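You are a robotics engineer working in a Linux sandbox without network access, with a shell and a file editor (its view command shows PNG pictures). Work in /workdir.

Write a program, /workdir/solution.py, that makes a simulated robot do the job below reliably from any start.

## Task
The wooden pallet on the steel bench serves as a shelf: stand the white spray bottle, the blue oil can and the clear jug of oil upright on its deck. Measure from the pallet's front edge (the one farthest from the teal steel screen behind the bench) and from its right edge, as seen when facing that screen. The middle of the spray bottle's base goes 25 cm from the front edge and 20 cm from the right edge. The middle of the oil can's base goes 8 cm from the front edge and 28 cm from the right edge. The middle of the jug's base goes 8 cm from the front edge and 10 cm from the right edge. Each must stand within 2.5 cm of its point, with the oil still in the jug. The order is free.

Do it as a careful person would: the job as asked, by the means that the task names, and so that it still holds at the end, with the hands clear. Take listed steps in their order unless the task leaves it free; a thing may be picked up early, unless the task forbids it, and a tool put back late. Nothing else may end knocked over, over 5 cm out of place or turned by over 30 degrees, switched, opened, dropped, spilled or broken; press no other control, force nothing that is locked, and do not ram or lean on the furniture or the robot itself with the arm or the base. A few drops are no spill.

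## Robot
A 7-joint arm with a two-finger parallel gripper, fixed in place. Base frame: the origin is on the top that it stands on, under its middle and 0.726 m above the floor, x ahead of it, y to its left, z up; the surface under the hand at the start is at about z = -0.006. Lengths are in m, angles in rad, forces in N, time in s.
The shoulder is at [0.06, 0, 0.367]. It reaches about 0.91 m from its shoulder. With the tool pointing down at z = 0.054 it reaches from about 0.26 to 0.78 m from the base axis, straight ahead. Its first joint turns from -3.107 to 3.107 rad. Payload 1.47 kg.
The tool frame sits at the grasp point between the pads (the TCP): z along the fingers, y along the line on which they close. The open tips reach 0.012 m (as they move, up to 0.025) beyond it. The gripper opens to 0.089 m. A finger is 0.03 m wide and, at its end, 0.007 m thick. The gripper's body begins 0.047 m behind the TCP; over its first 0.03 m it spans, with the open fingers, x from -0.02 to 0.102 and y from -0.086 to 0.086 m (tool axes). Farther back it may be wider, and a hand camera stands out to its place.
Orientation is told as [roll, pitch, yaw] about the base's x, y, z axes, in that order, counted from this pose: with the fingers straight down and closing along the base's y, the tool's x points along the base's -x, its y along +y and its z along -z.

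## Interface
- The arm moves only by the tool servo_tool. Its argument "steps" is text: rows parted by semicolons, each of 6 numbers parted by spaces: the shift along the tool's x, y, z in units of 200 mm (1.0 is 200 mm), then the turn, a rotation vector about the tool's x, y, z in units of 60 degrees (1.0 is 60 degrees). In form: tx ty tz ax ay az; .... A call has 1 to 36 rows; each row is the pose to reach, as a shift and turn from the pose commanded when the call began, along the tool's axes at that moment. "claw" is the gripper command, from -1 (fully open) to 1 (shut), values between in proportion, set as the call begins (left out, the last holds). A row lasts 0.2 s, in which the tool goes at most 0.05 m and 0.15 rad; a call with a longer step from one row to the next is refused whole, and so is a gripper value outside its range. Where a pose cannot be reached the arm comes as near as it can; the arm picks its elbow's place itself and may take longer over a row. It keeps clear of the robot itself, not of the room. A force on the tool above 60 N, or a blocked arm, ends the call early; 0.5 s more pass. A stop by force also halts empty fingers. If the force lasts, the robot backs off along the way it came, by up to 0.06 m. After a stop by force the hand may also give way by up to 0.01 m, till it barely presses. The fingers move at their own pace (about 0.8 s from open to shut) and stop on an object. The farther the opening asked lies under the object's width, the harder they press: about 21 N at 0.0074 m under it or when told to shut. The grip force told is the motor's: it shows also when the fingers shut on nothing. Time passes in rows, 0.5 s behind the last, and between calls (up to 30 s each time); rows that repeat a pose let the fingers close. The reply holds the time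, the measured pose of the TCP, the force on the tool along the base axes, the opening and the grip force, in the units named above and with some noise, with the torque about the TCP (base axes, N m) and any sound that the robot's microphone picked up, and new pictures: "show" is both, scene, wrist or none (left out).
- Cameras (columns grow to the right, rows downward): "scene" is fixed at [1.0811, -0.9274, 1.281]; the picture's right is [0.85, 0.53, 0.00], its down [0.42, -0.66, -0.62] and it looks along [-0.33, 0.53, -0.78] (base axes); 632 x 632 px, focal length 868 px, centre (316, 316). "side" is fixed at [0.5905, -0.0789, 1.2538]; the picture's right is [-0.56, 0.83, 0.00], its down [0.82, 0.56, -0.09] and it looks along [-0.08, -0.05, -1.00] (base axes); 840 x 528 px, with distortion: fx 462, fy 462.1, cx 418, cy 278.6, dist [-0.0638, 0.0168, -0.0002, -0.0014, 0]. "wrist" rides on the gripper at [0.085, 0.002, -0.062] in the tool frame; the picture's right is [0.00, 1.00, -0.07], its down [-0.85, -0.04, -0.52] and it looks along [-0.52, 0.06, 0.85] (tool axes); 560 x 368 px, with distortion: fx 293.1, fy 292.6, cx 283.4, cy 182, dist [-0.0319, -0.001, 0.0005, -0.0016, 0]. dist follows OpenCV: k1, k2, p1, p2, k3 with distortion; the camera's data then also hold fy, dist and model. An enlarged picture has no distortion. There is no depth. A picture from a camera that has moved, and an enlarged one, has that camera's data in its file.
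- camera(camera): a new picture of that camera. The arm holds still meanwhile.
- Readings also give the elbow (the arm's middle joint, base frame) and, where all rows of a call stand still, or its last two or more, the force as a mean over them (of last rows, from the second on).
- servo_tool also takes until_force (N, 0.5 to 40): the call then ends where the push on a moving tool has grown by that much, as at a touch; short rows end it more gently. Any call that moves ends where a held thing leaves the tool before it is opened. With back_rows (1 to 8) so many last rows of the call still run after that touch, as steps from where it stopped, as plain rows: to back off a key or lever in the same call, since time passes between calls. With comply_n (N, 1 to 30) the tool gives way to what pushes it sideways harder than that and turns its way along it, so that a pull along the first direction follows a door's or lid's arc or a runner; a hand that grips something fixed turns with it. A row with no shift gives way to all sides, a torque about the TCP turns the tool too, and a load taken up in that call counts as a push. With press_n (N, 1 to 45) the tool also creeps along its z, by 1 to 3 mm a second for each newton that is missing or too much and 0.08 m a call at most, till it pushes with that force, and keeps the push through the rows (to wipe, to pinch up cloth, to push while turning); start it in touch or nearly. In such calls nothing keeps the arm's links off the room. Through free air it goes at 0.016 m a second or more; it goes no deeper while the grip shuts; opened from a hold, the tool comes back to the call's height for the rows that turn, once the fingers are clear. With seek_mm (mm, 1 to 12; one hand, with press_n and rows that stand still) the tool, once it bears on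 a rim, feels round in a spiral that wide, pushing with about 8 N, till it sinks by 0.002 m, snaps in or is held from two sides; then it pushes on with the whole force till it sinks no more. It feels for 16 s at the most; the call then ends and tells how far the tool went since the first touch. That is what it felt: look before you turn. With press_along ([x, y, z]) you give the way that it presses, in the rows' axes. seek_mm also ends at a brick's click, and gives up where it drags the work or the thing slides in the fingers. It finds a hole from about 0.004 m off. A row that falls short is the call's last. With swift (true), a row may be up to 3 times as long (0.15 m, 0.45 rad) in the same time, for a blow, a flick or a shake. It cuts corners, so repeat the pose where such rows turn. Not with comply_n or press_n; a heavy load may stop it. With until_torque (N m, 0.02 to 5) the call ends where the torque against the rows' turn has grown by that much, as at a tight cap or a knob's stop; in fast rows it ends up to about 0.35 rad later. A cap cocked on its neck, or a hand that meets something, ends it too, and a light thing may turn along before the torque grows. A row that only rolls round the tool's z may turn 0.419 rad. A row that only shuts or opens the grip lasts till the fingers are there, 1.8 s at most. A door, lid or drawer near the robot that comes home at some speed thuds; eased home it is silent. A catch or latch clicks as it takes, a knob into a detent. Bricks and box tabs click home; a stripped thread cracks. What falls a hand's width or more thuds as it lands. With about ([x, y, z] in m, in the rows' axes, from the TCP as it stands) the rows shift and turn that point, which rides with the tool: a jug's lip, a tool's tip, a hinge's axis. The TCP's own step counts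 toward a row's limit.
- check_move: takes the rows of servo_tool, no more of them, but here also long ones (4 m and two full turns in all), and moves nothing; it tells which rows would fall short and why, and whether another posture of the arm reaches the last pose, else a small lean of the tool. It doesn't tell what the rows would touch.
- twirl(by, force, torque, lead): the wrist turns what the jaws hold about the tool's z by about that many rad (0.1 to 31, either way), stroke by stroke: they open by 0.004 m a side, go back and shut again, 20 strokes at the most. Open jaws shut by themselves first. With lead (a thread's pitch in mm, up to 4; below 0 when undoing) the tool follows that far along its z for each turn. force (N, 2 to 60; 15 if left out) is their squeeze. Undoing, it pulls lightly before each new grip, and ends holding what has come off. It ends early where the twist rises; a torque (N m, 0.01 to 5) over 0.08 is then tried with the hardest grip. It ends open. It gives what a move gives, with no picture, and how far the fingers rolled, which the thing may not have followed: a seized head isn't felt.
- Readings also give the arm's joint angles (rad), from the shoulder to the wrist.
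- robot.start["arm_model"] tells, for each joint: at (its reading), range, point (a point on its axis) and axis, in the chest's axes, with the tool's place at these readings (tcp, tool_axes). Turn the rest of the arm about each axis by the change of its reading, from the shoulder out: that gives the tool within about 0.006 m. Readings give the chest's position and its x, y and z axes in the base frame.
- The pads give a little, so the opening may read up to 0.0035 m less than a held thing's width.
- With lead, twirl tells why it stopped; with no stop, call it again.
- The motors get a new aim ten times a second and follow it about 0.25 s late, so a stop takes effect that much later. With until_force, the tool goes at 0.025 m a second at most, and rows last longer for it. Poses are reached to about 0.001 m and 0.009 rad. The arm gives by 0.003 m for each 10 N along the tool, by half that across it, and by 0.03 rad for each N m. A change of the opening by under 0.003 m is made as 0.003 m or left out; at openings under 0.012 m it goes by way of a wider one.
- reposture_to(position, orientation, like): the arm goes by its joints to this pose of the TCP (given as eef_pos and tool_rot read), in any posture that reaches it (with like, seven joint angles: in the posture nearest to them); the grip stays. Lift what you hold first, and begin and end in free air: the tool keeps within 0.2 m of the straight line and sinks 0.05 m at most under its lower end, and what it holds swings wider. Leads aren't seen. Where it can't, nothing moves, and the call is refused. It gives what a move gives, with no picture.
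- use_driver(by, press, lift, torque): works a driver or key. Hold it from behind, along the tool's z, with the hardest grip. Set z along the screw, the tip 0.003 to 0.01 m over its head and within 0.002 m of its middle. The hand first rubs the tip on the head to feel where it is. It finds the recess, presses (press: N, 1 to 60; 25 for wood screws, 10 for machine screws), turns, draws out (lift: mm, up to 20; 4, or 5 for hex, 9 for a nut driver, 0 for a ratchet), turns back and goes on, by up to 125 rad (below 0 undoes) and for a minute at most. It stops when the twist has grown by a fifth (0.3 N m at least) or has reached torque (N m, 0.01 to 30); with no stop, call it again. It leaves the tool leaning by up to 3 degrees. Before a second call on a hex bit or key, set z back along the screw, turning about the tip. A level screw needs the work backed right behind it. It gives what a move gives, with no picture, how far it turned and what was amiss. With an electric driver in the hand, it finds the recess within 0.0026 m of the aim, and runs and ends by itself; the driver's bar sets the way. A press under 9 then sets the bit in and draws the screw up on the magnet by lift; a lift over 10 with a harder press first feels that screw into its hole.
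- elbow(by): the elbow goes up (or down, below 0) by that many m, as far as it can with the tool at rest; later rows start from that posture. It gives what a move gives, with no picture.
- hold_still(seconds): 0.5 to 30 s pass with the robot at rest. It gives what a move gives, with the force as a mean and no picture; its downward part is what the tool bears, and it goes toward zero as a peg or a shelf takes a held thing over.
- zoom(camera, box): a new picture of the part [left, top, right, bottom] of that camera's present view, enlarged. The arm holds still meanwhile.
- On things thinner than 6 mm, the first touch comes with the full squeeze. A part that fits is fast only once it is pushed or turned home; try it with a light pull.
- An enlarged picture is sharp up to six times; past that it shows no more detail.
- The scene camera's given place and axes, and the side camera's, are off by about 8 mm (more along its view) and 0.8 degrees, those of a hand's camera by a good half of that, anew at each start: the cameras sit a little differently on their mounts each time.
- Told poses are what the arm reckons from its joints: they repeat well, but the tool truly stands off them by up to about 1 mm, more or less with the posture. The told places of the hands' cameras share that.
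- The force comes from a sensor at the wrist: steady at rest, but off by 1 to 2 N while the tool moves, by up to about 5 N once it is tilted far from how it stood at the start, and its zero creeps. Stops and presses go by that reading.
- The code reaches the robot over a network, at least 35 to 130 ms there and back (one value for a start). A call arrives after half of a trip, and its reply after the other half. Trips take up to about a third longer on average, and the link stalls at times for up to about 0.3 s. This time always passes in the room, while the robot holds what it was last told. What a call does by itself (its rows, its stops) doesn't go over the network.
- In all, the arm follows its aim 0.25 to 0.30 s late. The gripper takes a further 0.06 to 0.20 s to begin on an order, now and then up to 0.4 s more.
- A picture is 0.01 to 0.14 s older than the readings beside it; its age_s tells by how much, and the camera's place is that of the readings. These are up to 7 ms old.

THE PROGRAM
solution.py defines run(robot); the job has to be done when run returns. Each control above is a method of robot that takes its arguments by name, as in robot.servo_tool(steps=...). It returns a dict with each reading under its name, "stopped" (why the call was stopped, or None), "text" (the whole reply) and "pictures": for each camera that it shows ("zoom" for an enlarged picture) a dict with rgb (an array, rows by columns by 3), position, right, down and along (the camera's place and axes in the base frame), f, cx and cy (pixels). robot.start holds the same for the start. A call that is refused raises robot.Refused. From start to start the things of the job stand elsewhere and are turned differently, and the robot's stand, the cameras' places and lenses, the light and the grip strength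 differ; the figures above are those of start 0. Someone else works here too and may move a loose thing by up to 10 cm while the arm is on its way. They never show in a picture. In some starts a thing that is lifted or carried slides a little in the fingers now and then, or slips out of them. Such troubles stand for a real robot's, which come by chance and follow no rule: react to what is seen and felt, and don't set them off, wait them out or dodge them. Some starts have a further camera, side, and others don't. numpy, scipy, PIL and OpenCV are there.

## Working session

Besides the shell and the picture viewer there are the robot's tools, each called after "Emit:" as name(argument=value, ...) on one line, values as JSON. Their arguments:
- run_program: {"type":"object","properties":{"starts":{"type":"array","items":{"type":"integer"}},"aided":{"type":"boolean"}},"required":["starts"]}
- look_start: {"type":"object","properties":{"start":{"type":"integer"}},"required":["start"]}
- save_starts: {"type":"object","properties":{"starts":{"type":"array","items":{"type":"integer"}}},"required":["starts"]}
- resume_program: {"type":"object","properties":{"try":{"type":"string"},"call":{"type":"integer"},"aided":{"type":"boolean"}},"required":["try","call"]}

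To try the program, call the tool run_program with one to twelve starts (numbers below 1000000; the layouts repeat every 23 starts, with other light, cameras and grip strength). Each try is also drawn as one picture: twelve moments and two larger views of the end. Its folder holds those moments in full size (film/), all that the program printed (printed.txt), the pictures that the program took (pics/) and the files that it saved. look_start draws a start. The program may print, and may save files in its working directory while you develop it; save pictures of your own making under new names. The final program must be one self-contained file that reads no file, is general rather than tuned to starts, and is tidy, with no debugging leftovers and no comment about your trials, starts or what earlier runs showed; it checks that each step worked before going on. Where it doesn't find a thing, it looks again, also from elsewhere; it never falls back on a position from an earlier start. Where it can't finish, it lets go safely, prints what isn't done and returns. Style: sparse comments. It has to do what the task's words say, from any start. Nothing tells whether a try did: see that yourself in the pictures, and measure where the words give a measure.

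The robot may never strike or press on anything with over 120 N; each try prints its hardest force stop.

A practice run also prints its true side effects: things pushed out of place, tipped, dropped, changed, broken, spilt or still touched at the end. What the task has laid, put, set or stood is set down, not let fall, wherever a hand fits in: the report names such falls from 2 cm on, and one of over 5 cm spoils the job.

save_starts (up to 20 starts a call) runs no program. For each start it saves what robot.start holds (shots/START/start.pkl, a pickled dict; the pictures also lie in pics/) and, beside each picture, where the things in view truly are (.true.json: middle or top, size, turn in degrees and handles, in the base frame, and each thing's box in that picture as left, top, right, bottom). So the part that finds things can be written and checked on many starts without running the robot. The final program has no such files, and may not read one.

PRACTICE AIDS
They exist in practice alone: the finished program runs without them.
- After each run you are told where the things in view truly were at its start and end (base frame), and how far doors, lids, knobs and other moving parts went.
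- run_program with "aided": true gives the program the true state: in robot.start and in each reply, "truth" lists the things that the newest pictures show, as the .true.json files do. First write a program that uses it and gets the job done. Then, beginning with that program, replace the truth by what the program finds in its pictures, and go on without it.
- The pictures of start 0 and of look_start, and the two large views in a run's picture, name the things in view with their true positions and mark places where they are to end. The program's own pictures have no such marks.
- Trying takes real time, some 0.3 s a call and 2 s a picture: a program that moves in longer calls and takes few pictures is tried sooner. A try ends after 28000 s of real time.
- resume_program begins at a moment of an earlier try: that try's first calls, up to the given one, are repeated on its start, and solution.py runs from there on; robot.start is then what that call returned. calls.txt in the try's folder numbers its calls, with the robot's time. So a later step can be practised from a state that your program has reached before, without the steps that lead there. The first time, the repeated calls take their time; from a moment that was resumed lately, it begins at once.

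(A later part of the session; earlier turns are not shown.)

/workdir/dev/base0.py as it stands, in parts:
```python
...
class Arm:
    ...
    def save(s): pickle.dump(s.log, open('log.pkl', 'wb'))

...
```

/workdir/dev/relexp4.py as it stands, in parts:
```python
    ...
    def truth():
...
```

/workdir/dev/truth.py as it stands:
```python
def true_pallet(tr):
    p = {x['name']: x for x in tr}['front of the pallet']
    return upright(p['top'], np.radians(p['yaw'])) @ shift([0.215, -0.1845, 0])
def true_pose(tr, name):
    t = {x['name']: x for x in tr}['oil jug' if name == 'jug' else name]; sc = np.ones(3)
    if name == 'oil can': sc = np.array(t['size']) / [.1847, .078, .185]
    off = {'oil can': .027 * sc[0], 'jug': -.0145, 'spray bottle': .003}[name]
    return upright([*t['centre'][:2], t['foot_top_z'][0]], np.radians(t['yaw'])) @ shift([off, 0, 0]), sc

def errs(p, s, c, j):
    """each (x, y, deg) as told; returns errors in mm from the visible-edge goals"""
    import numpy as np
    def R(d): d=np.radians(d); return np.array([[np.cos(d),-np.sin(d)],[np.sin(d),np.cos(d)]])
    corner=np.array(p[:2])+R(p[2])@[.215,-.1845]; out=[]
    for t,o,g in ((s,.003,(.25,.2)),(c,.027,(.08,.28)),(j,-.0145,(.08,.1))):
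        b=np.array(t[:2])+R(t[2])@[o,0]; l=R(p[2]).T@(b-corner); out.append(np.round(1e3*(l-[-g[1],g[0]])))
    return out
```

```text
truly, at the end (base frame, m): spray bottle middle [0.826, 0.11, 0.264], turned 179.0 degrees; front of the pallet top [0.79, 0.166, 0.129], turned -135.0 degrees; oil can middle [0.75, 0.313, 0.222], turned -72.0 degrees; oil jug middle [0.621, 0.156, 0.202], turned -160.0 degrees; spray bottle trigger middle [0.863, 0.109, 0.355], turned to -0.0 degrees (shut 0.0, open 20.0); lined carton right flap middle [0.947, 0.274, 0.237], turned to 256.0 degrees (shut 0.0, open 256.0); paper wrapper middle [0.896, 0.409, 0.165], its own corners [[0.875, 0.364, 0.166], [0.931, 0.44, 0.166], [0.918, 0.454, 0.159], [0.856, 0.381, 0.159]], 29% lying open; lined carton near flap middle [0.871, 0.535, 0.274], turned to 186.0 degrees (shut 0.0, open 186.0); paper wrapper middle [0.884, 0.42, 0.145], its own corners [[0.905, 0.464, 0.149], [0.846, 0.389, 0.148], [0.864, 0.373, 0.138], [0.924, 0.449, 0.139]], 30% lying open; paper wrapper middle [0.92, 0.391, 0.166], its own corners [[0.942, 0.435, 0.17], [0.884, 0.359, 0.17], [0.898, 0.346, 0.157], [0.959, 0.419, 0.157]], 28% lying open; paper wrapper middle [0.91, 0.398, 0.145], its own corners [[0.889, 0.353, 0.149], [0.948, 0.428, 0.149], [0.93, 0.444, 0.137], [0.871, 0.368, 0.139]], 29% lying open; paper wrapper middle [0.932, 0.381, 0.145], its own corners [[0.953, 0.426, 0.149], [0.894, 0.35, 0.149], [0.912, 0.334, 0.138], [0.971, 0.41, 0.139]], 28% lying open; paper wrapper middle [0.967, 0.351, 0.165], its own corners [[0.946, 0.306, 0.167], [1.002, 0.382, 0.167], [0.989, 0.397, 0.16], [0.927, 0.323, 0.16]], 28% lying open; paper wrapper middle [0.957, 0.36, 0.145], its own corners [[0.935,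 0.315, 0.151], [0.994, 0.391, 0.15], [0.978, 0.405, 0.137], [0.918, 0.33, 0.138]], 29% lying open; loose paper wrapper middle [0.682, 0.399, 0.009], its own corners [[0.699, 0.446, 0.004], [0.646, 0.365, 0.003], [0.675, 0.347, 0.0], [0.728, 0.427, 0.002]], 38% lying open; paper wrapper middle [0.991, 0.333, 0.165], its own corners [[1.012, 0.377, 0.169], [0.955, 0.302, 0.168], [0.969, 0.288, 0.155], [1.031, 0.361, 0.157]], 29% lying open
truly, parts that move: spray bottle trigger turns from 0 (shut) to 20 (open) degrees: -0 at the start, -0 to -0 on the way, -0 at the end; flapped carton left flap turns from 0 (shut) to 130 (open) degrees: 130 at the start, 130 to 130 on the way, 130 at the end; flapped carton near flap turns from 0 (shut) to 186 (open) degrees: 186 at the start, 186 to 186 on the way, 186 at the end; lined carton right flap turns from 0 (shut) to 256 (open) degrees: 256 at the start, 256 to 256 on the way, 256 at the end; lined carton near flap turns from 0 (shut) to 186 (open) degrees: 186 at the start, 186 to 186 on the way, 186 at the end; small carton near flap turns from 0 (shut) to 172 (open) degrees: 172 at the start, 172 to 172 on the way, 172 at the end
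The spray bottle stands 1 mm from its point.
The oil can stands 1 mm from its point.
The jug stands 4 mm from its point.

start 477994: the program ran to its end; ended at 364 s after 173 calls; force stops 0; side effects: none; picture: runs/045_start477994/film.png
truly, at the start (base frame, m): spray bottle middle [0.395, 0.209, 0.131], turned -139.0 degrees; front of the pallet top [0.766, 0.168, 0.126], turned -135.0 degrees; oil can middle [0.52, 0.341, 0.094], turned -50.0 degrees; oil jug middle [0.297, 0.3, 0.068], turned -136.0 degrees; flapped carton left flap middle [0.403, -0.255, 0.124], turned to 130.0 degrees (shut 0.0, open 130.0); rusty steel sleeve middle [0.432, -0.116, 0.088], turned -169.0 degrees; steel sleeve middle [0.461, -0.075, 0.086], turned 177.0 degrees; steel sleeve middle [0.513, -0.088, 0.076], turned -120.0 degrees; steel sleeve middle [0.428, -0.084, 0.063], turned -18.0 degrees; steel sleeve middle [0.466, -0.067, 0.064], turned -47.0 degrees; steel sleeve middle [0.402, -0.101, 0.062], turned 35.0 degrees; steel sleeve middle [0.516, -0.132, 0.061], turned -139.0 degrees; steel sleeve middle [0.486, -0.022, 0.071], turned -18.0 degrees; steel sleeve middle [0.552, -0.134, 0.066], turned -144.0 degrees; steel sleeve middle [0.482, -0.175, 0.055], turned -59.0 degrees; steel sleeve middle [0.455, -0.107, 0.049], turned -142.0 degrees
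truly, at the end (base frame, m): spray bottle middle [0.803, 0.11, 0.261], turned 168.0 degrees; front of the pallet top [0.766, 0.168, 0.126], turned -135.0 degrees; oil can middle [0.729, 0.314, 0.224], turned -75.0 degrees; oil jug middle [0.596, 0.159, 0.198], turned -170.0 degrees; spray bottle trigger middle [0.838, 0.103, 0.351], turned to -0.0 degrees (shut 0.0, open 20.0); lined carton right flap middle [0.922, 0.276, 0.233], turned to 256.0 degrees (shut 0.0, open 256.0); lined carton near flap middle [0.847, 0.537, 0.271], turned to 186.0 degrees (shut 0.0, open 186.0); paper wrapper middle [0.872, 0.411, 0.161], its own corners [[0.851, 0.366, 0.163], [0.907, 0.442, 0.163], [0.894, 0.457, 0.155], [0.831, 0.383, 0.155]], 29% lying open; paper wrapper middle [0.859, 0.422, 0.141], its own corners [[0.88, 0.466, 0.145], [0.822, 0.391, 0.145], [0.84, 0.375, 0.134], [0.899, 0.451, 0.135]], 30% lying open; paper wrapper middle [0.895, 0.393, 0.162], its own corners [[0.917, 0.437, 0.166], [0.859, 0.362, 0.166], [0.874, 0.348, 0.154], [0.935, 0.421, 0.153]], 28% lying open; paper wrapper middle [0.907, 0.383, 0.141], its own corners [[0.928, 0.428, 0.145], [0.87, 0.352, 0.145], [0.888, 0.337, 0.134], [0.947, 0.412, 0.136]], 28% lying open; paper wrapper middle [0.943, 0.353, 0.161], its own corners [[0.922, 0.308, 0.164], [0.978, 0.385, 0.163], [0.964, 0.399, 0.156], [0.903, 0.325, 0.156]], 28% lying open; paper wrapper middle [0.933, 0.362, 0.141], its own corners [[0.911, 0.318, 0.147], [0.969, 0.393, 0.146], [0.954, 0.407, 0.134], [0.894, 0.332, 0.134]], 29% lying open; loose paper wrapper middle [0.658, 0.401, 0.005], its own corners [[0.674, 0.448, 0.0], [0.622, 0.367, 0.0], [0.651, 0.349, -0.004], [0.703, 0.43, -0.002]], 38% lying open; paper wrapper middle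 [0.967, 0.335, 0.161], its own corners [[0.988, 0.38, 0.165], [0.931, 0.304, 0.164], [0.945, 0.29, 0.151], [1.006, 0.363, 0.153]], 29% lying open; steel sleeve middle [0.922, 0.5, 0.144], turned -129.0 degrees
truly, parts that move: flapped carton left flap turns from 0 (shut) to 130 (open) degrees: 130 at the start, 130 to 130 on the way, 130 at the end; spray bottle trigger turns from 0 (shut) to 20 (open) degrees: -0 at the start, -0 to -0 on the way, -0 at the end; lined carton right flap turns from 0 (shut) to 256 (open) degrees: 256 at the start, 256 to 256 on the way, 256 at the end; lined carton near flap turns from 0 (shut) to 186 (open) degrees: 186 at the start, 186 to 186 on the way, 186 at the end
The spray bottle stands 1 mm from its point.
The oil can stands 1 mm from its point.
The jug stands 3 mm from its point.

start 848232: the program ran to its end; ended at 290 s after 142 calls; force stops 0; side effects: none; picture: runs/045_start848232/film.png
truly, at the start (base frame, m): spray bottle middle [0.437, 0.369, 0.131], turned -126.0 degrees; front of the pallet top [0.801, 0.238, 0.127], turned -131.0 degrees; oil can middle [0.599, 0.58, 0.09], turned -46.0 degrees; oil jug middle [0.341, 0.071, 0.069], turned -137.0 degrees; spray bottle trigger middle [0.458, 0.399, 0.222], turned to -0.0 degrees (shut 0.0, open 20.0)
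truly, at the end (base frame, m): spray bottle middle [0.841, 0.186, 0.261], turned -142.0 degrees; front of the pallet top [0.801, 0.238, 0.127], turned -131.0 degrees; oil can middle [0.752, 0.382, 0.22], turned -64.0 degrees; oil jug middle [0.634, 0.21, 0.199], turned -134.0 degrees; spray bottle trigger middle [0.87, 0.209, 0.352], turned to -0.0 degrees (shut 0.0, open 20.0); lined carton right flap middle [0.95, 0.356, 0.234], turned to 256.0 degrees (shut 0.0, open 256.0); lined carton near flap middle [0.859, 0.612, 0.272], turned to 186.0 degrees (shut 0.0, open 186.0); paper wrapper middle [0.891, 0.488, 0.162], its own corners [[0.873, 0.442, 0.163], [0.924, 0.521, 0.163], [0.91, 0.535, 0.156], [0.853, 0.457, 0.156]], 29% lying open; paper wrapper middle [0.878, 0.498, 0.142], its own corners [[0.896, 0.543, 0.146], [0.843, 0.465, 0.146], [0.862, 0.45, 0.135], [0.916, 0.529, 0.136]], 30% lying open; paper wrapper middle [0.916, 0.471, 0.163], its own corners [[0.935, 0.516, 0.167], [0.882, 0.438, 0.167], [0.897, 0.425, 0.154], [0.954, 0.502, 0.154]], 28% lying open; paper wrapper middle [0.906, 0.478, 0.142], its own corners [[0.888, 0.431, 0.146], [0.942, 0.51, 0.146], [0.923, 0.525, 0.134], [0.869, 0.446, 0.136]], 29% lying open; paper wrapper middle [0.929, 0.462, 0.142], its own corners [[0.947, 0.508, 0.146], [0.893, 0.429, 0.146], [0.912, 0.414, 0.135], [0.966, 0.493, 0.137]], 28% lying open; paper wrapper middle [0.966, 0.435, 0.162], its own corners [[0.948, 0.389, 0.164], [0.999, 0.468, 0.164], [0.984, 0.481, 0.157], [0.928, 0.404, 0.157]], 28% lying open; paper wrapper middle [0.955, 0.443, 0.142], its own corners [[0.936, 0.397, 0.148], [0.99, 0.476, 0.147], [0.973, 0.489, 0.134], [0.918, 0.41, 0.135]], 29% lying open; loose paper wrapper middle [0.679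, 0.464, 0.006], its own corners [[0.692, 0.512, 0.001], [0.645, 0.428, 0.0], [0.675, 0.411, -0.003], [0.722, 0.495, -0.001]], 38% lying open; paper wrapper middle [0.991, 0.418, 0.162], its own corners [[1.009, 0.464, 0.166], [0.957, 0.385, 0.165], [0.972, 0.372, 0.152], [1.029, 0.448, 0.154]], 29% lying open
truly, parts that move: spray bottle trigger turns from 0 (shut) to 20 (open) degrees: -0 at the start, -0 to -0 on the way, -0 at the end; flapped carton left flap turns from 0 (shut) to 130 (open) degrees: 130 at the start, 130 to 130 on the way, 130 at the end; flapped carton right flap turns from 0 (shut) to 178 (open) degrees: 178 at the start, 178 to 178 on the way, 178 at the end; flapped carton near flap turns from 0 (shut) to 186 (open) degrees: 186 at the start, 186 to 186 on the way, 186 at the end; lined carton right flap turns from 0 (shut) to 256 (open) degrees: 256 at the start, 256 to 256 on the way, 256 at the end; lined carton near flap turns from 0 (shut) to 186 (open) degrees: 186 at the start, 186 to 186 on the way, 186 at the end
The spray bottle stands 1 mm from its point.
The oil can stands 1 mm from its point.
The jug stands 1 mm from its point.

start 690001: the program ran to its end; ended at 405 s after 189 calls; force stops 0; side effects: none; picture: runs/045_start690001/film.png
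truly, at the start (base frame, m): spray bottle middle [0.257, 0.443, 0.13], turned -132.0 degrees; front of the pallet top [0.743, 0.215, 0.125], turned -134.0 degrees; oil can middle [0.637, 0.734, 0.092], turned -47.0 degrees; oil jug middle [0.331, 0.13, 0.067], turned -138.0 degrees; steel sleeve middle [0.469, -0.028, 0.085], turned -166.0 degrees; rusty steel sleeve middle [0.454, -0.075, 0.088], turned -152.0 degrees; steel sleeve middle [0.477, 0.03, 0.07], turned -1.0 degrees; steel sleeve middle [0.522, -0.025, 0.076], turned -103.0 degrees; steel sleeve middle [0.472, -0.018, 0.063], turned -29.0 degrees; steel sleeve middle [0.44, -0.046, 0.062], turned -1.0 degrees; steel sleeve middle [0.474, 0.058, 0.065], turned 52.0 degrees; steel sleeve middle [0.421, -0.07, 0.061], turned 53.0 degrees; flapped carton left flap middle [0.387, -0.214, 0.124], turned to 130.0 degrees (shut 0.0, open 130.0); steel sleeve middle [0.39, -0.021, 0.049], turned 57.0 degrees; steel sleeve middle [0.437, 0.003, 0.046], turned -128.0 degrees; steel sleeve middle [0.542, -0.009, 0.061], turned -22.0 degrees
truly, at the end (base frame, m): spray bottle middle [0.781, 0.158, 0.26], turned 144.0 degrees; front of the pallet top [0.743, 0.215, 0.125], turned -134.0 degrees; oil can middle [0.701, 0.361, 0.222], turned -69.0 degrees; oil jug middle [0.567, 0.201, 0.197], turned -160.0 degrees; spray bottle trigger middle [0.811, 0.136, 0.35], turned to -0.0 degrees (shut 0.0, open 20.0); lined carton right flap middle [0.897, 0.326, 0.232], turned to 256.0 degrees (shut 0.0, open 256.0); paper wrapper middle [0.844, 0.46, 0.16], its own corners [[0.824, 0.415, 0.162], [0.879, 0.492, 0.162], [0.865, 0.506, 0.154], [0.805, 0.432, 0.155]], 29% lying open; lined carton near flap middle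 [0.817, 0.586, 0.27], turned to 186.0 degrees (shut 0.0, open 186.0); paper wrapper middle [0.868, 0.443, 0.161], its own corners [[0.889, 0.487, 0.166], [0.833, 0.411, 0.165], [0.848, 0.397, 0.153], [0.907, 0.472, 0.152]], 28% lying open; paper wrapper middle [0.832, 0.471, 0.14], its own corners [[0.852, 0.516, 0.144], [0.795, 0.44, 0.144], [0.813, 0.424, 0.133], [0.871, 0.501, 0.135]], 30% lying open; paper wrapper middle [0.858, 0.45, 0.14], its own corners [[0.838, 0.404, 0.145], [0.896, 0.481, 0.144], [0.878, 0.496, 0.133], [0.82, 0.419, 0.135]], 29% lying open; paper wrapper middle [0.881, 0.433, 0.14], its own corners [[0.901, 0.478, 0.144], [0.844, 0.402, 0.144], [0.862, 0.386, 0.133], [0.92, 0.463, 0.135]], 28% lying open; paper wrapper middle [0.916, 0.404, 0.161], its own corners [[0.897, 0.359, 0.163], [0.951, 0.436, 0.163], [0.937, 0.45, 0.155], [0.877, 0.375, 0.155]], 28% lying open; paper wrapper middle [0.906, 0.413, 0.14], its own corners [[0.885, 0.368, 0.146], [0.942, 0.444, 0.145], [0.926, 0.458, 0.133], [0.868, 0.382, 0.133]], 29% lying open; paper wrapper middle [0.941, 0.386, 0.16], its own corners [[0.961, 0.431, 0.164], [0.905, 0.355, 0.163], [0.919, 0.341, 0.151], [0.98, 0.415, 0.152]], 29% lying open; paper wrapper middle [0.928, 0.396, 0.14], its own corners [[0.948, 0.441, 0.143], [0.891, 0.365, 0.143], [0.91, 0.348, 0.134], [0.968, 0.425, 0.136]], 29% lying open
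truly, parts that move: flapped carton left flap turns from 0 (shut) to 130 (open) degrees: 130 at the start, 130 to 130 on the way, 130 at the end; spray bottle trigger turns from 0 (shut) to 20 (open) degrees: -0 at the start, -0 to -0 on the way, -0 at the end; flapped carton right flap turns from 0 (shut) to 178 (open) degrees: 178 at the start, 178 to 178 on the way, 178 at the end; lined carton right flap turns from 0 (shut) to 256 (open) degrees: 256 at the start, 256 to 256 on the way, 256 at the end; lined carton near flap turns from 0 (shut) to 186 (open) degrees: 186 at the start, 186 to 186 on the way, 186 at the end; small carton near flap turns from 0 (shut) to 172 (open) degrees: 172 at the start, 172 to 172 on the way, 172 at the end
The spray bottle stands 1 mm from its point.
The oil can stands 1 mm from its point.
The jug stands 6 mm from its point.
```

```bash
cd /workdir && python3 -c "
import numpy as np
exec(open('dev/truth.py').read())
D={774006:((.816,.282,-134),(.855,.223,150),(.773,.431,-69),(.65,.267,-157)),
343408:((.833,.126,-141),(.863,.066,-162),(.809,.274,-73),(.662,.128,-150)),
144033:((.855,.295,-134),(.893,.237,168),(.818,.439,-74),(.685,.293,150)),
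645721:((.132,-.704,135),(.076,-.742,94),(.276,-.663,-156),(.117,-.536,121)),
675763:((.626,-.413,-180),(.614,-.479,152),(.703,-.284,-119),(.501,-.298,130)),
176514:((.813,.173,-138),(.848,.116,-159),(.789,.323,-87),(.645,.167,-149)),
644809:((.866,.166,-141),(.897,.105,-142),(.85,.317,-92),(.704,.155,-101)),
210484:((.7,-.438,180),(.686,-.506,118),(.775,-.307,-113),(.573,-.322,146)),
820104:((.79,.166,-135),(.826,.11,179),(.75,.313,-72),(.621,.156,-160)),
477994:((.766,.168,-135),(.803,.11,168),(.729,.314,-75),(.596,.159,-170)),
848232:((.801,.238,-131),(.841,.186,-142),(.752,.382,-64),(.634,.21,-134)),
690001:((.743,.215,-134),(.781,.158,144),(.701,.361,-69),(.567,.201,-160))}
for k,v in D.items(): print(k,[round(float(np.hypot(*e)),1) for e in errs(*v)])
from PIL import Image
import glob
ds=sorted(glob.glob('runs/045_*'))
for k in range(0,len(ds),4):
    sub=ds[k:k+4]
    im=Image.new('RGB',(1280,400*len(sub)))
    for i,d in enumerate(sub): im.paste(Image.open(d+'/film.png').crop((0,200,1280,600)),(0,400*i))
    im.save('dev/sheet045_%d.png'%(k//4)); print(k//4,sub)
print(len({int(d.split('start')[1])%23 for d in glob.glob('runs/04[45]_*')}))
"; cmp solution.py runs/045_start690001/solution.py && cmp solution.py runs/044_start98523/solution.py && echo same; grep -nE "open\(|pickle|truth|imwrite|\.save\(" solution.py
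```

```text
774006 [1.4, 5.1, 2.2]
343408 [2.2, 1.4, 2.8]
144033 [2.0, 1.4, 2.2]
645721 [1.0, 2.2, 0.0]
675763 [1.0, 1.4, 1.4]
176514 [1.0, 2.2, 1.0]
644809 [2.2, 3.0, 7.3]
210484 [0.0, 2.2, 3.0]
820104 [3.2, 4.5, 2.8]
477994 [1.4, 2.2, 1.0]
848232 [2.2, 2.2, 2.2]
690001 [2.0, 3.2, 7.2]
0 ['runs/045_start144033', 'runs/045_start176514', 'runs/045_start210484', 'runs/045_start343408']
1 ['runs/045_start477994', 'runs/045_start644809', 'runs/045_start645721', 'runs/045_start675763']
2 ['runs/045_start690001', 'runs/045_start774006', 'runs/045_start820104', 'runs/045_start848232']
23
same
```

View /workdir/runs/045_start644809/film.png

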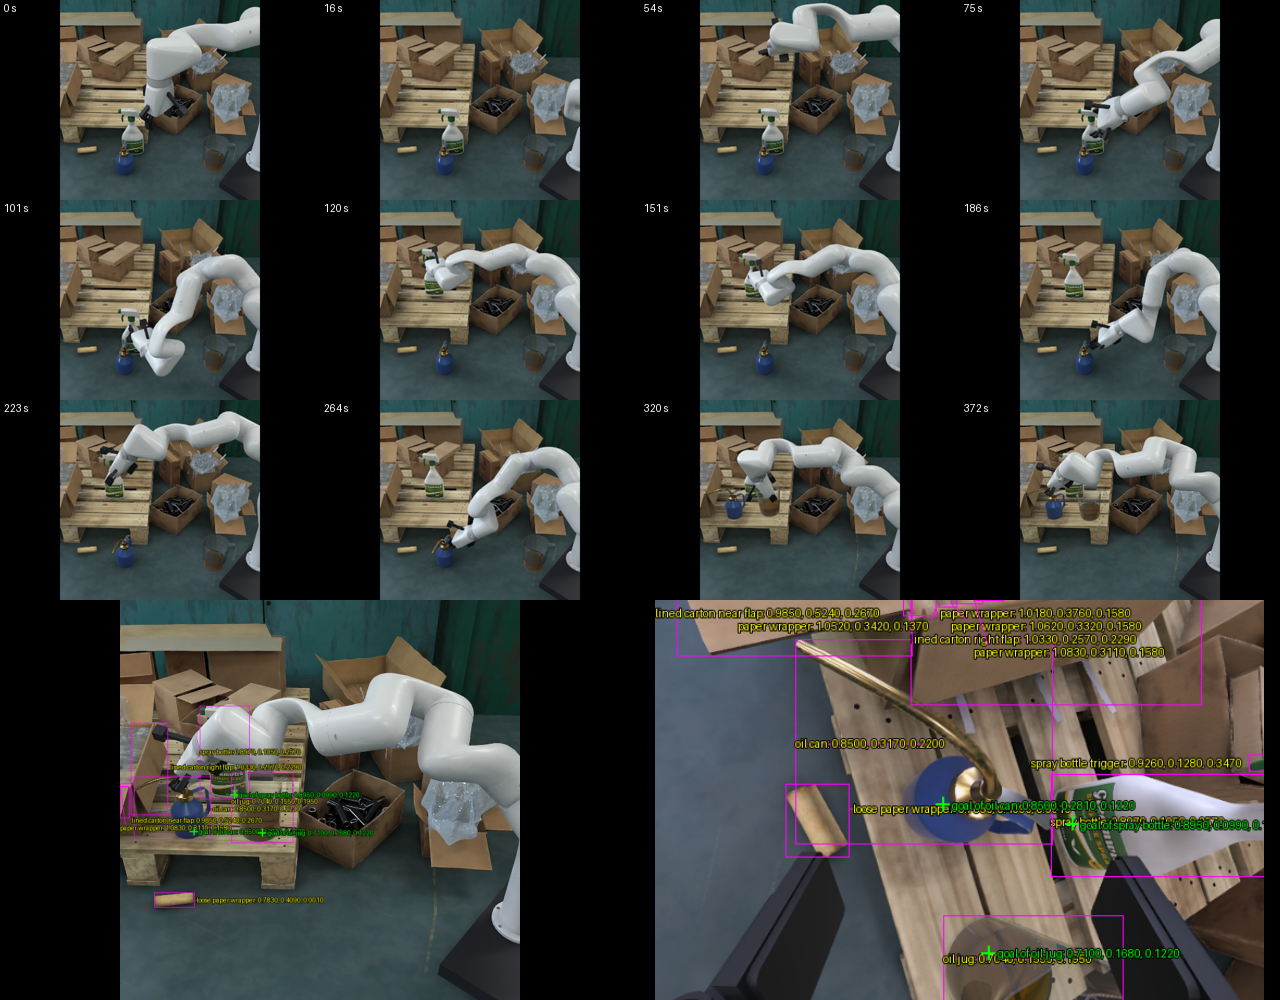

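View /workdir/dev/sheet045_0.png

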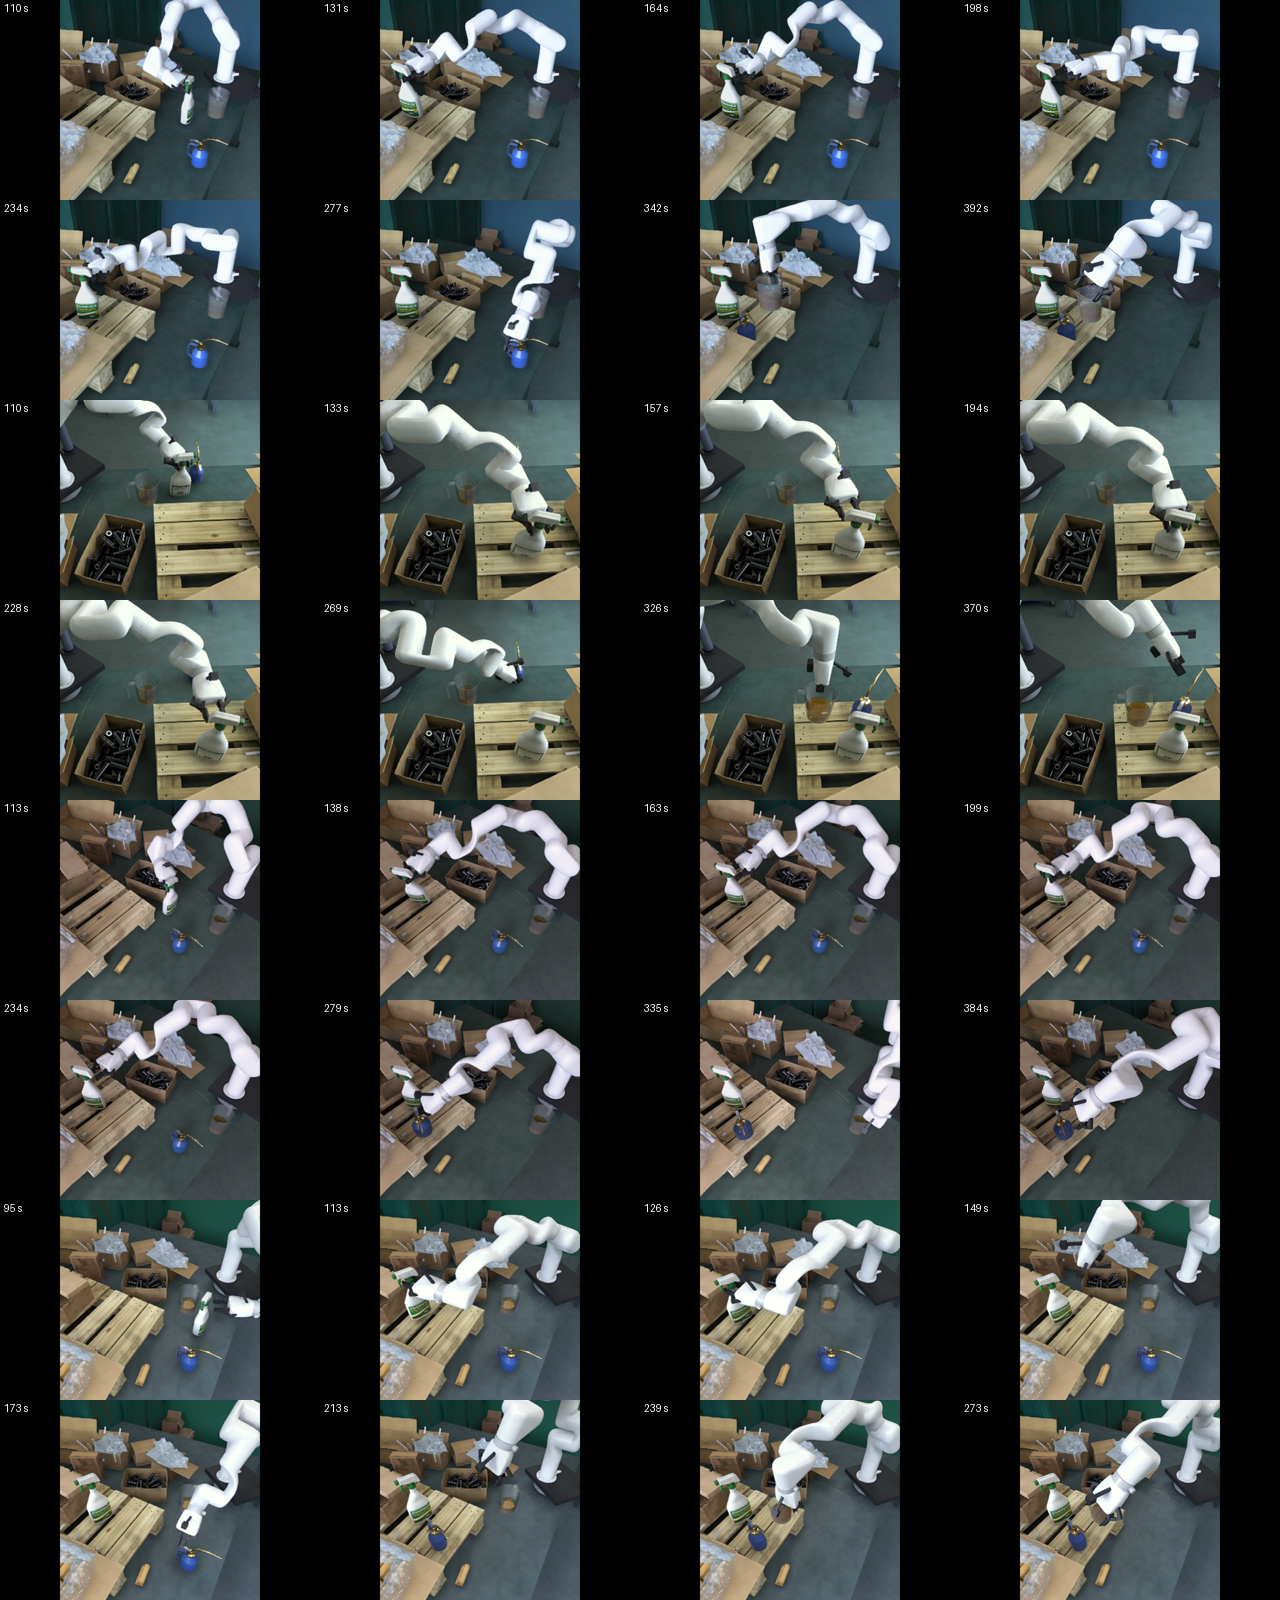

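View /workdir/dev/sheet045_1.png

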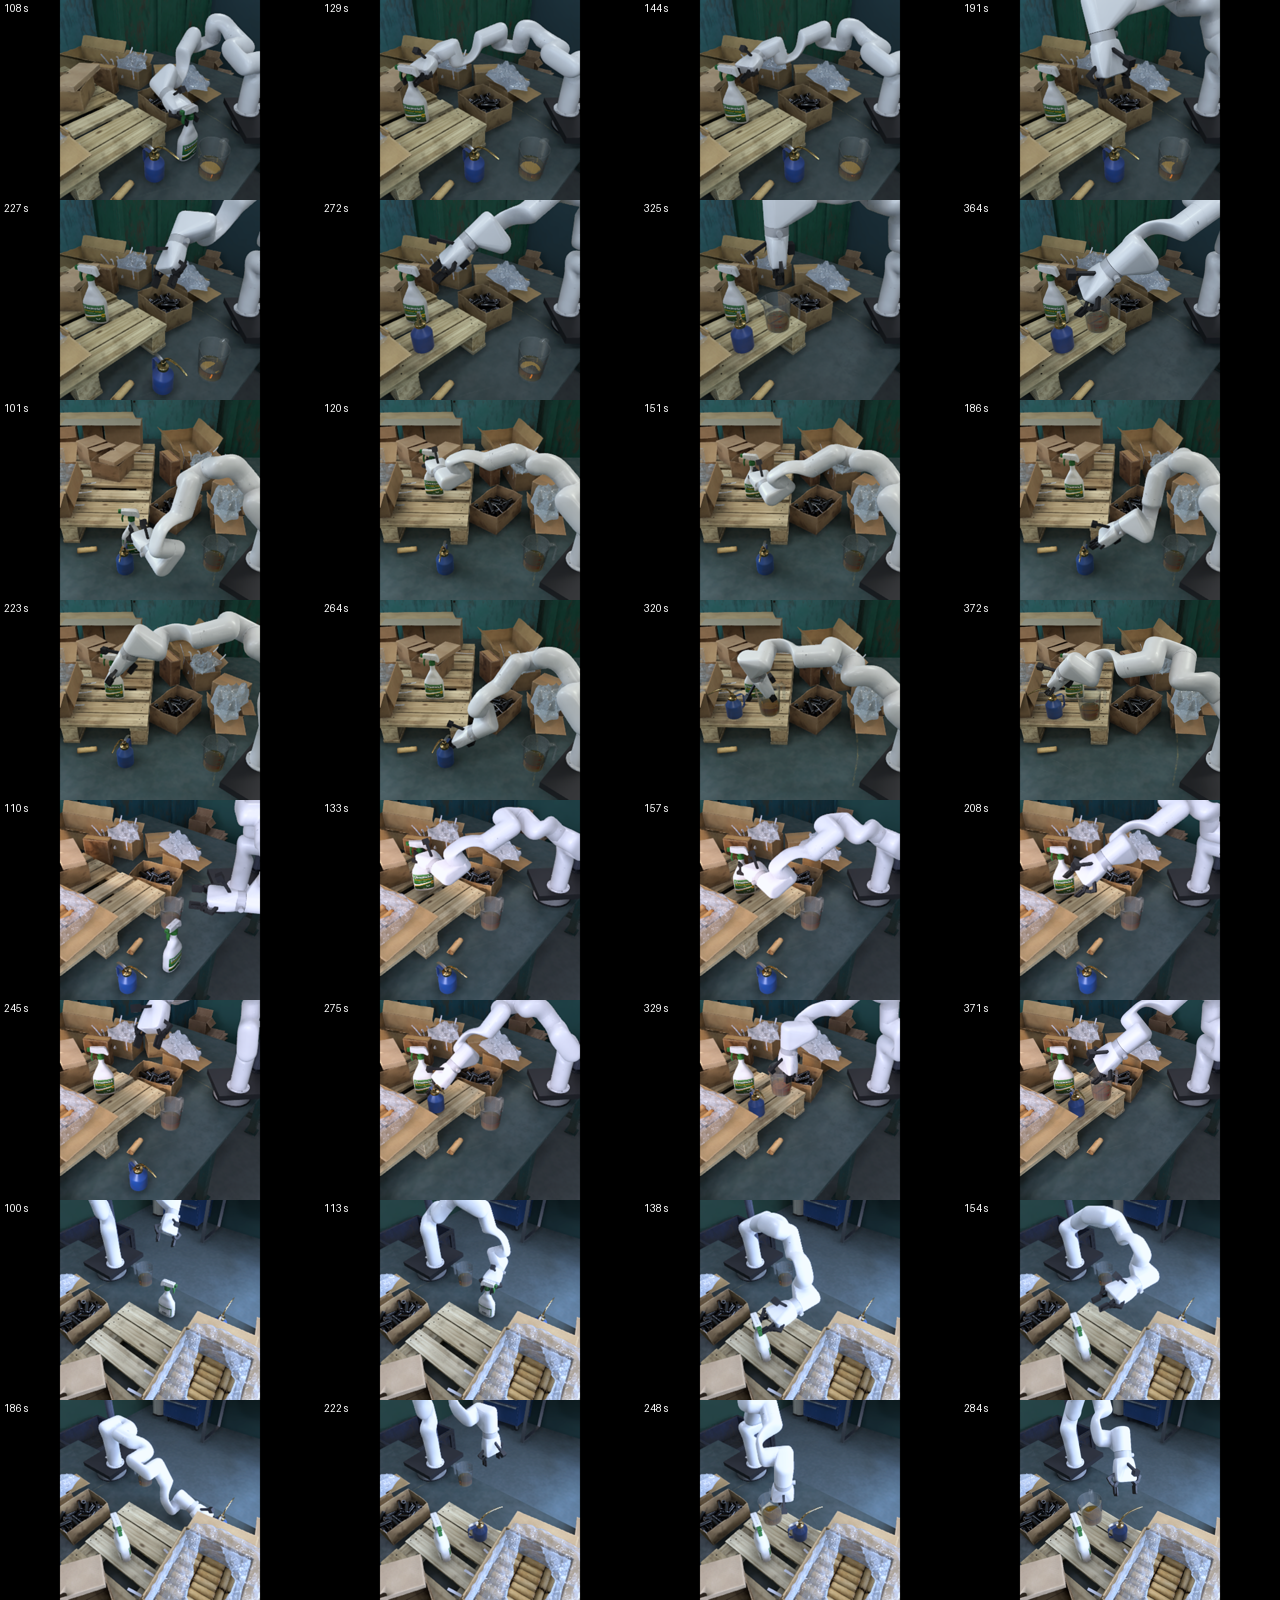

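View /workdir/dev/sheet045_2.png

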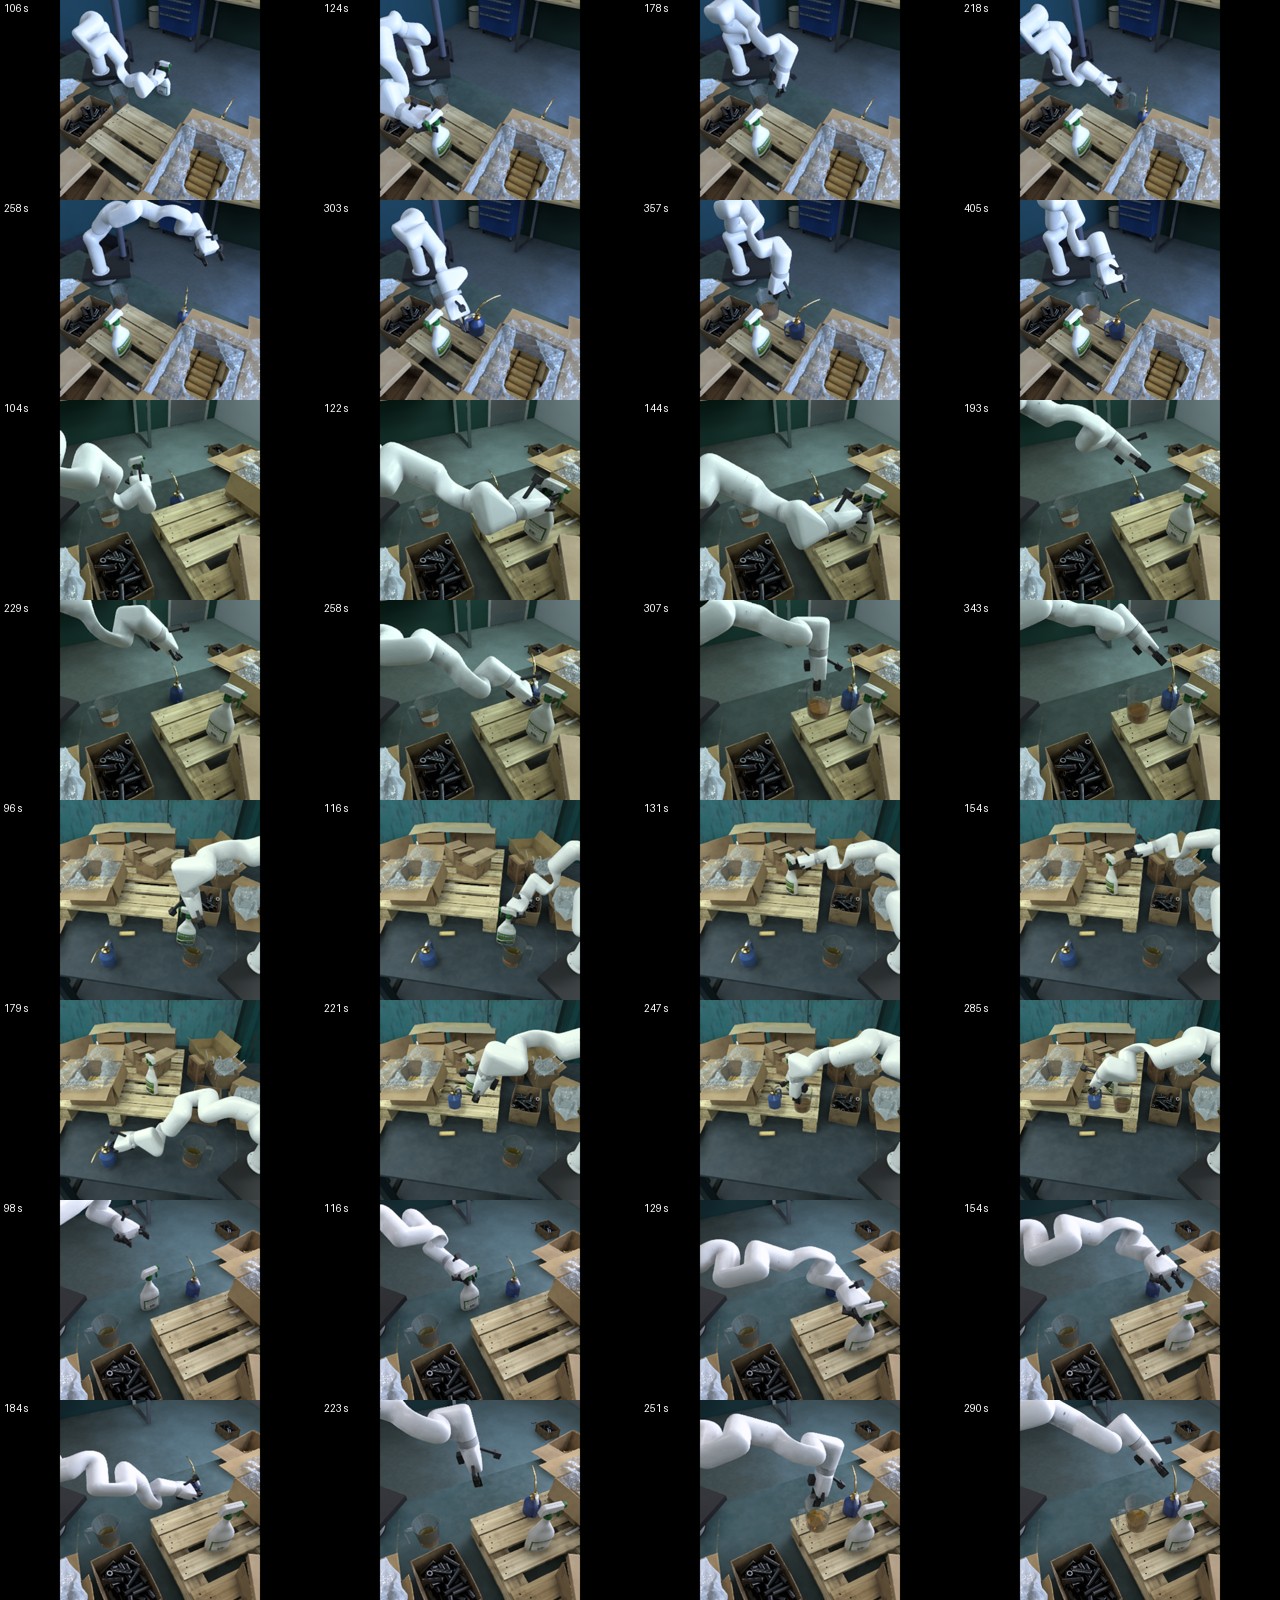

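```bash
cd /workdir && python3 -c "
import glob
for d in sorted(glob.glob('runs/04[45]_*')):
    rows=[l.split() for l in open(d+'/calls.txt') if l.split() and l.split()[0].isdigit()]
    looks=[i for i,r in enumerate(rows) if r[3] in ('zoom','camera')]
    a,b=max(zip(looks,looks[1:]),key=lambda p:p[1]-p[0])
    print(d, rows[a][1], rows[b][1], b-a, ''.join(r[3][0] for r in rows[a+1:b]))
"; grep -n "def work_free" -A22 src/f_arm.py
```

```text
runs/044_start119360 128.2 184.0 38 hhhhhsshhshsshshhhhhshshshshshssssrrr
runs/044_start138555 99.2 167.3 50 hhhhhsshhhhhshhhhshshshshsshhhhhshshshshshssssrrr
runs/044_start307810 99.9 149.8 34 hhhhhsshhshsshhhhhshshshshshssssr
runs/044_start323839 113.6 163.5 34 hhhhhsshhshsshhhhhshshshshshssssr
runs/044_start34946 109.5 169.7 40 hhhhhsshhshshshsshshhhhhshshshshshssssr
runs/044_start514875 109.3 176.9 49 hhhhhsshhhhhshhhhshshshshsshhhhhshshshshshssssrr
runs/044_start518905 97.7 154.6 40 hhhhhsshhshshshsshshhhhhshshshshshssssr
runs/044_start616789 101.0 151.0 36 hhhhhsshhshsshhhhhshshshshshssssrrr
runs/044_start780947 88.2 140.1 36 hhhhhsshhshsshhhhhshshshshshssssrrr
runs/044_start875443 121.5 171.6 36 hhhhhsshhshsshhhhhshshshshshssssrrr
runs/044_start95571 98.5 167.0 51 hhhhhsshhhhhshhhhshshshshsshshhhhhshshshshshssssrr
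runs/044_start98523 104.9 157.2 36 hhhhhsshhshsshhhhhshshshshshssssrrr
runs/045_start144033 109.6 172.4 43 hhhhhsshhshshshsshshhhhhshshshshshshssssrr
runs/045_start176514 106.5 171.3 48 hhhhhsshhshshshsshshshshhhhhshshshshshshssssrrr
runs/045_start210484 107.8 176.1 48 hhhhhsshhhhhshhhhshshshshsshhhhhshshshshshssssr
runs/045_start343408 98.5 151.2 36 hhhhhsshhshsshhhhhshshshshshssssrrr
runs/045_start477994 108.5 160.5 36 hhhhhsshhshsshhhhhshshshshshssssrrr
runs/045_start644809 105.3 163.0 40 hhhhhsshhshshshsshhhhhshshshshshssssrrr
runs/045_start645721 119.0 174.0 36 hhhhhsshhshsshhhhhshshshshshssssrrr
runs/045_start675763 110.0 161.8 36 hhhhhsshhshsshhhhhshshshshshssssrrr
runs/045_start690001 103.5 151.5 34 hhhhhsshhshsshhhhhshshshshshssssr
runs/045_start774006 107.5 163.1 38 hhhhhsshhshshshsshhhhhshshshshshssssr
runs/045_start820104 109.3 158.8 34 hhhhhsshhshsshhhhhshshshshshssssr
runs/045_start848232 107.3 161.7 36 hhhhhsshhshsshhhhhshshshshshssssrrr
74:    def work_free(self, back_off):
75-        """Draw the open jaws off a neck by steps, giving way as it leans on them; tells whether it stayed behind."""
76-        opening = self.opening
77-        for steps in (5, 2):
78-            for _ in range(steps):
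79-                self.move(line(self.aim, shift(back_off / 5) @ self.aim, step=0.004))
80-                self.give_way(3)
81-            self.set_opening(0)
82-            width = self.opening
83-            self.set_opening(opening)
84-            if not 0.002 < width < 0.026:
85-                break
86-        return width < 0.026
87-
88-    def repose(self, angles):
89-        pose = self.chain.tool_pose(angles[None])[0]
90-        orientation = Rotation.from_matrix(pose[:3, :3] @ POINTING_DOWN).as_euler("xyz")
91-        try:
92-            self.note(self.robot.reposture_to(position=origin(pose).tolist(), orientation=orientation.tolist(),
93-                                              like=angles.tolist()), pose)
94-        except self.robot.Refused:
95-            return False
96-        if not self.arrived:
```

```bash
cd /workdir && python3 -c "
import glob
for d in sorted(glob.glob('runs/04[45]_*')):
    rows=[l.split() for l in open(d+'/calls.txt') if l.split() and l.split()[0].isdigit()]
    looks=[i for i,r in enumerate(rows) if r[3] in ('zoom','camera')]
    out=[]
    for a,b in zip(looks,looks[1:]):
        s=''.join(r[3][0] for r in rows[a+1:b])
        if 'h' in s: out.append(('bottle' if s.startswith('hhhhh') else 'other')+('*' if s.startswith('hhhhhsshhhhh') else '')+'@'+rows[a][1])
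    print(d[5:], out)
"
```

```text
044_start119360 ['bottle@128.2', 'other@231.2', 'other@279.1', 'other@337.5']
044_start138555 ['bottle*@99.2', 'other@188.5', 'other@239.9']
044_start307810 ['bottle@99.9', 'other@191.6', 'other@288.2', 'other@363.9', 'other@419.0', 'other@465.1']
044_start323839 ['bottle@113.6', 'other@183.5', 'other@234.8']
044_start34946 ['bottle@109.5', 'other@194.4', 'other@247.2']
044_start514875 ['bottle*@109.3', 'other@199.4', 'other@251.9']
044_start518905 ['bottle@97.7', 'other@190.5', 'other@237.9', 'other@290.2']
044_start616789 ['bottle@101.0', 'other@176.5', 'other@361.9']
044_start780947 ['bottle@88.2', 'other@161.7', 'other@209.9']
044_start875443 ['bottle@121.5', 'other@217.3', 'other@267.6', 'other@343.3']
044_start95571 ['bottle*@98.5', 'other@208.1', 'other@253.5', 'other@306.5']
044_start98523 ['bottle@104.9', 'other@181.1', 'other@230.7']
045_start144033 ['bottle@109.6', 'bottle@201.5', 'other@277.4', 'other@332.1']
045_start176514 ['bottle@106.5', 'bottle@193.6', 'other@265.0', 'other@317.4']
045_start210484 ['bottle*@107.8', 'bottle@199.3', 'other@270.4', 'other@330.1']
045_start343408 ['bottle@98.5', 'other@175.4', 'other@223.3']
045_start477994 ['bottle@108.5', 'other@202.1', 'other@248.9', 'other@304.5']
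045_start644809 ['bottle@105.3', 'other@189.0', 'other@260.7', 'other@310.0']
045_start645721 ['bottle@119.0', 'other@218.4', 'other@267.6', 'other@319.7']
045_start675763 ['bottle@110.0', 'other@182.2', 'other@234.5']
045_start690001 ['bottle@103.5', 'other@190.3', 'other@293.0', 'other@347.2']
045_start774006 ['bottle@107.5', 'other@204.1', 'other@249.8', 'other@297.8']
045_start820104 ['bottle@109.3', 'other@179.5', 'other@234.3']
045_start848232 ['bottle@107.3', 'other@181.8', 'other@234.0']
```

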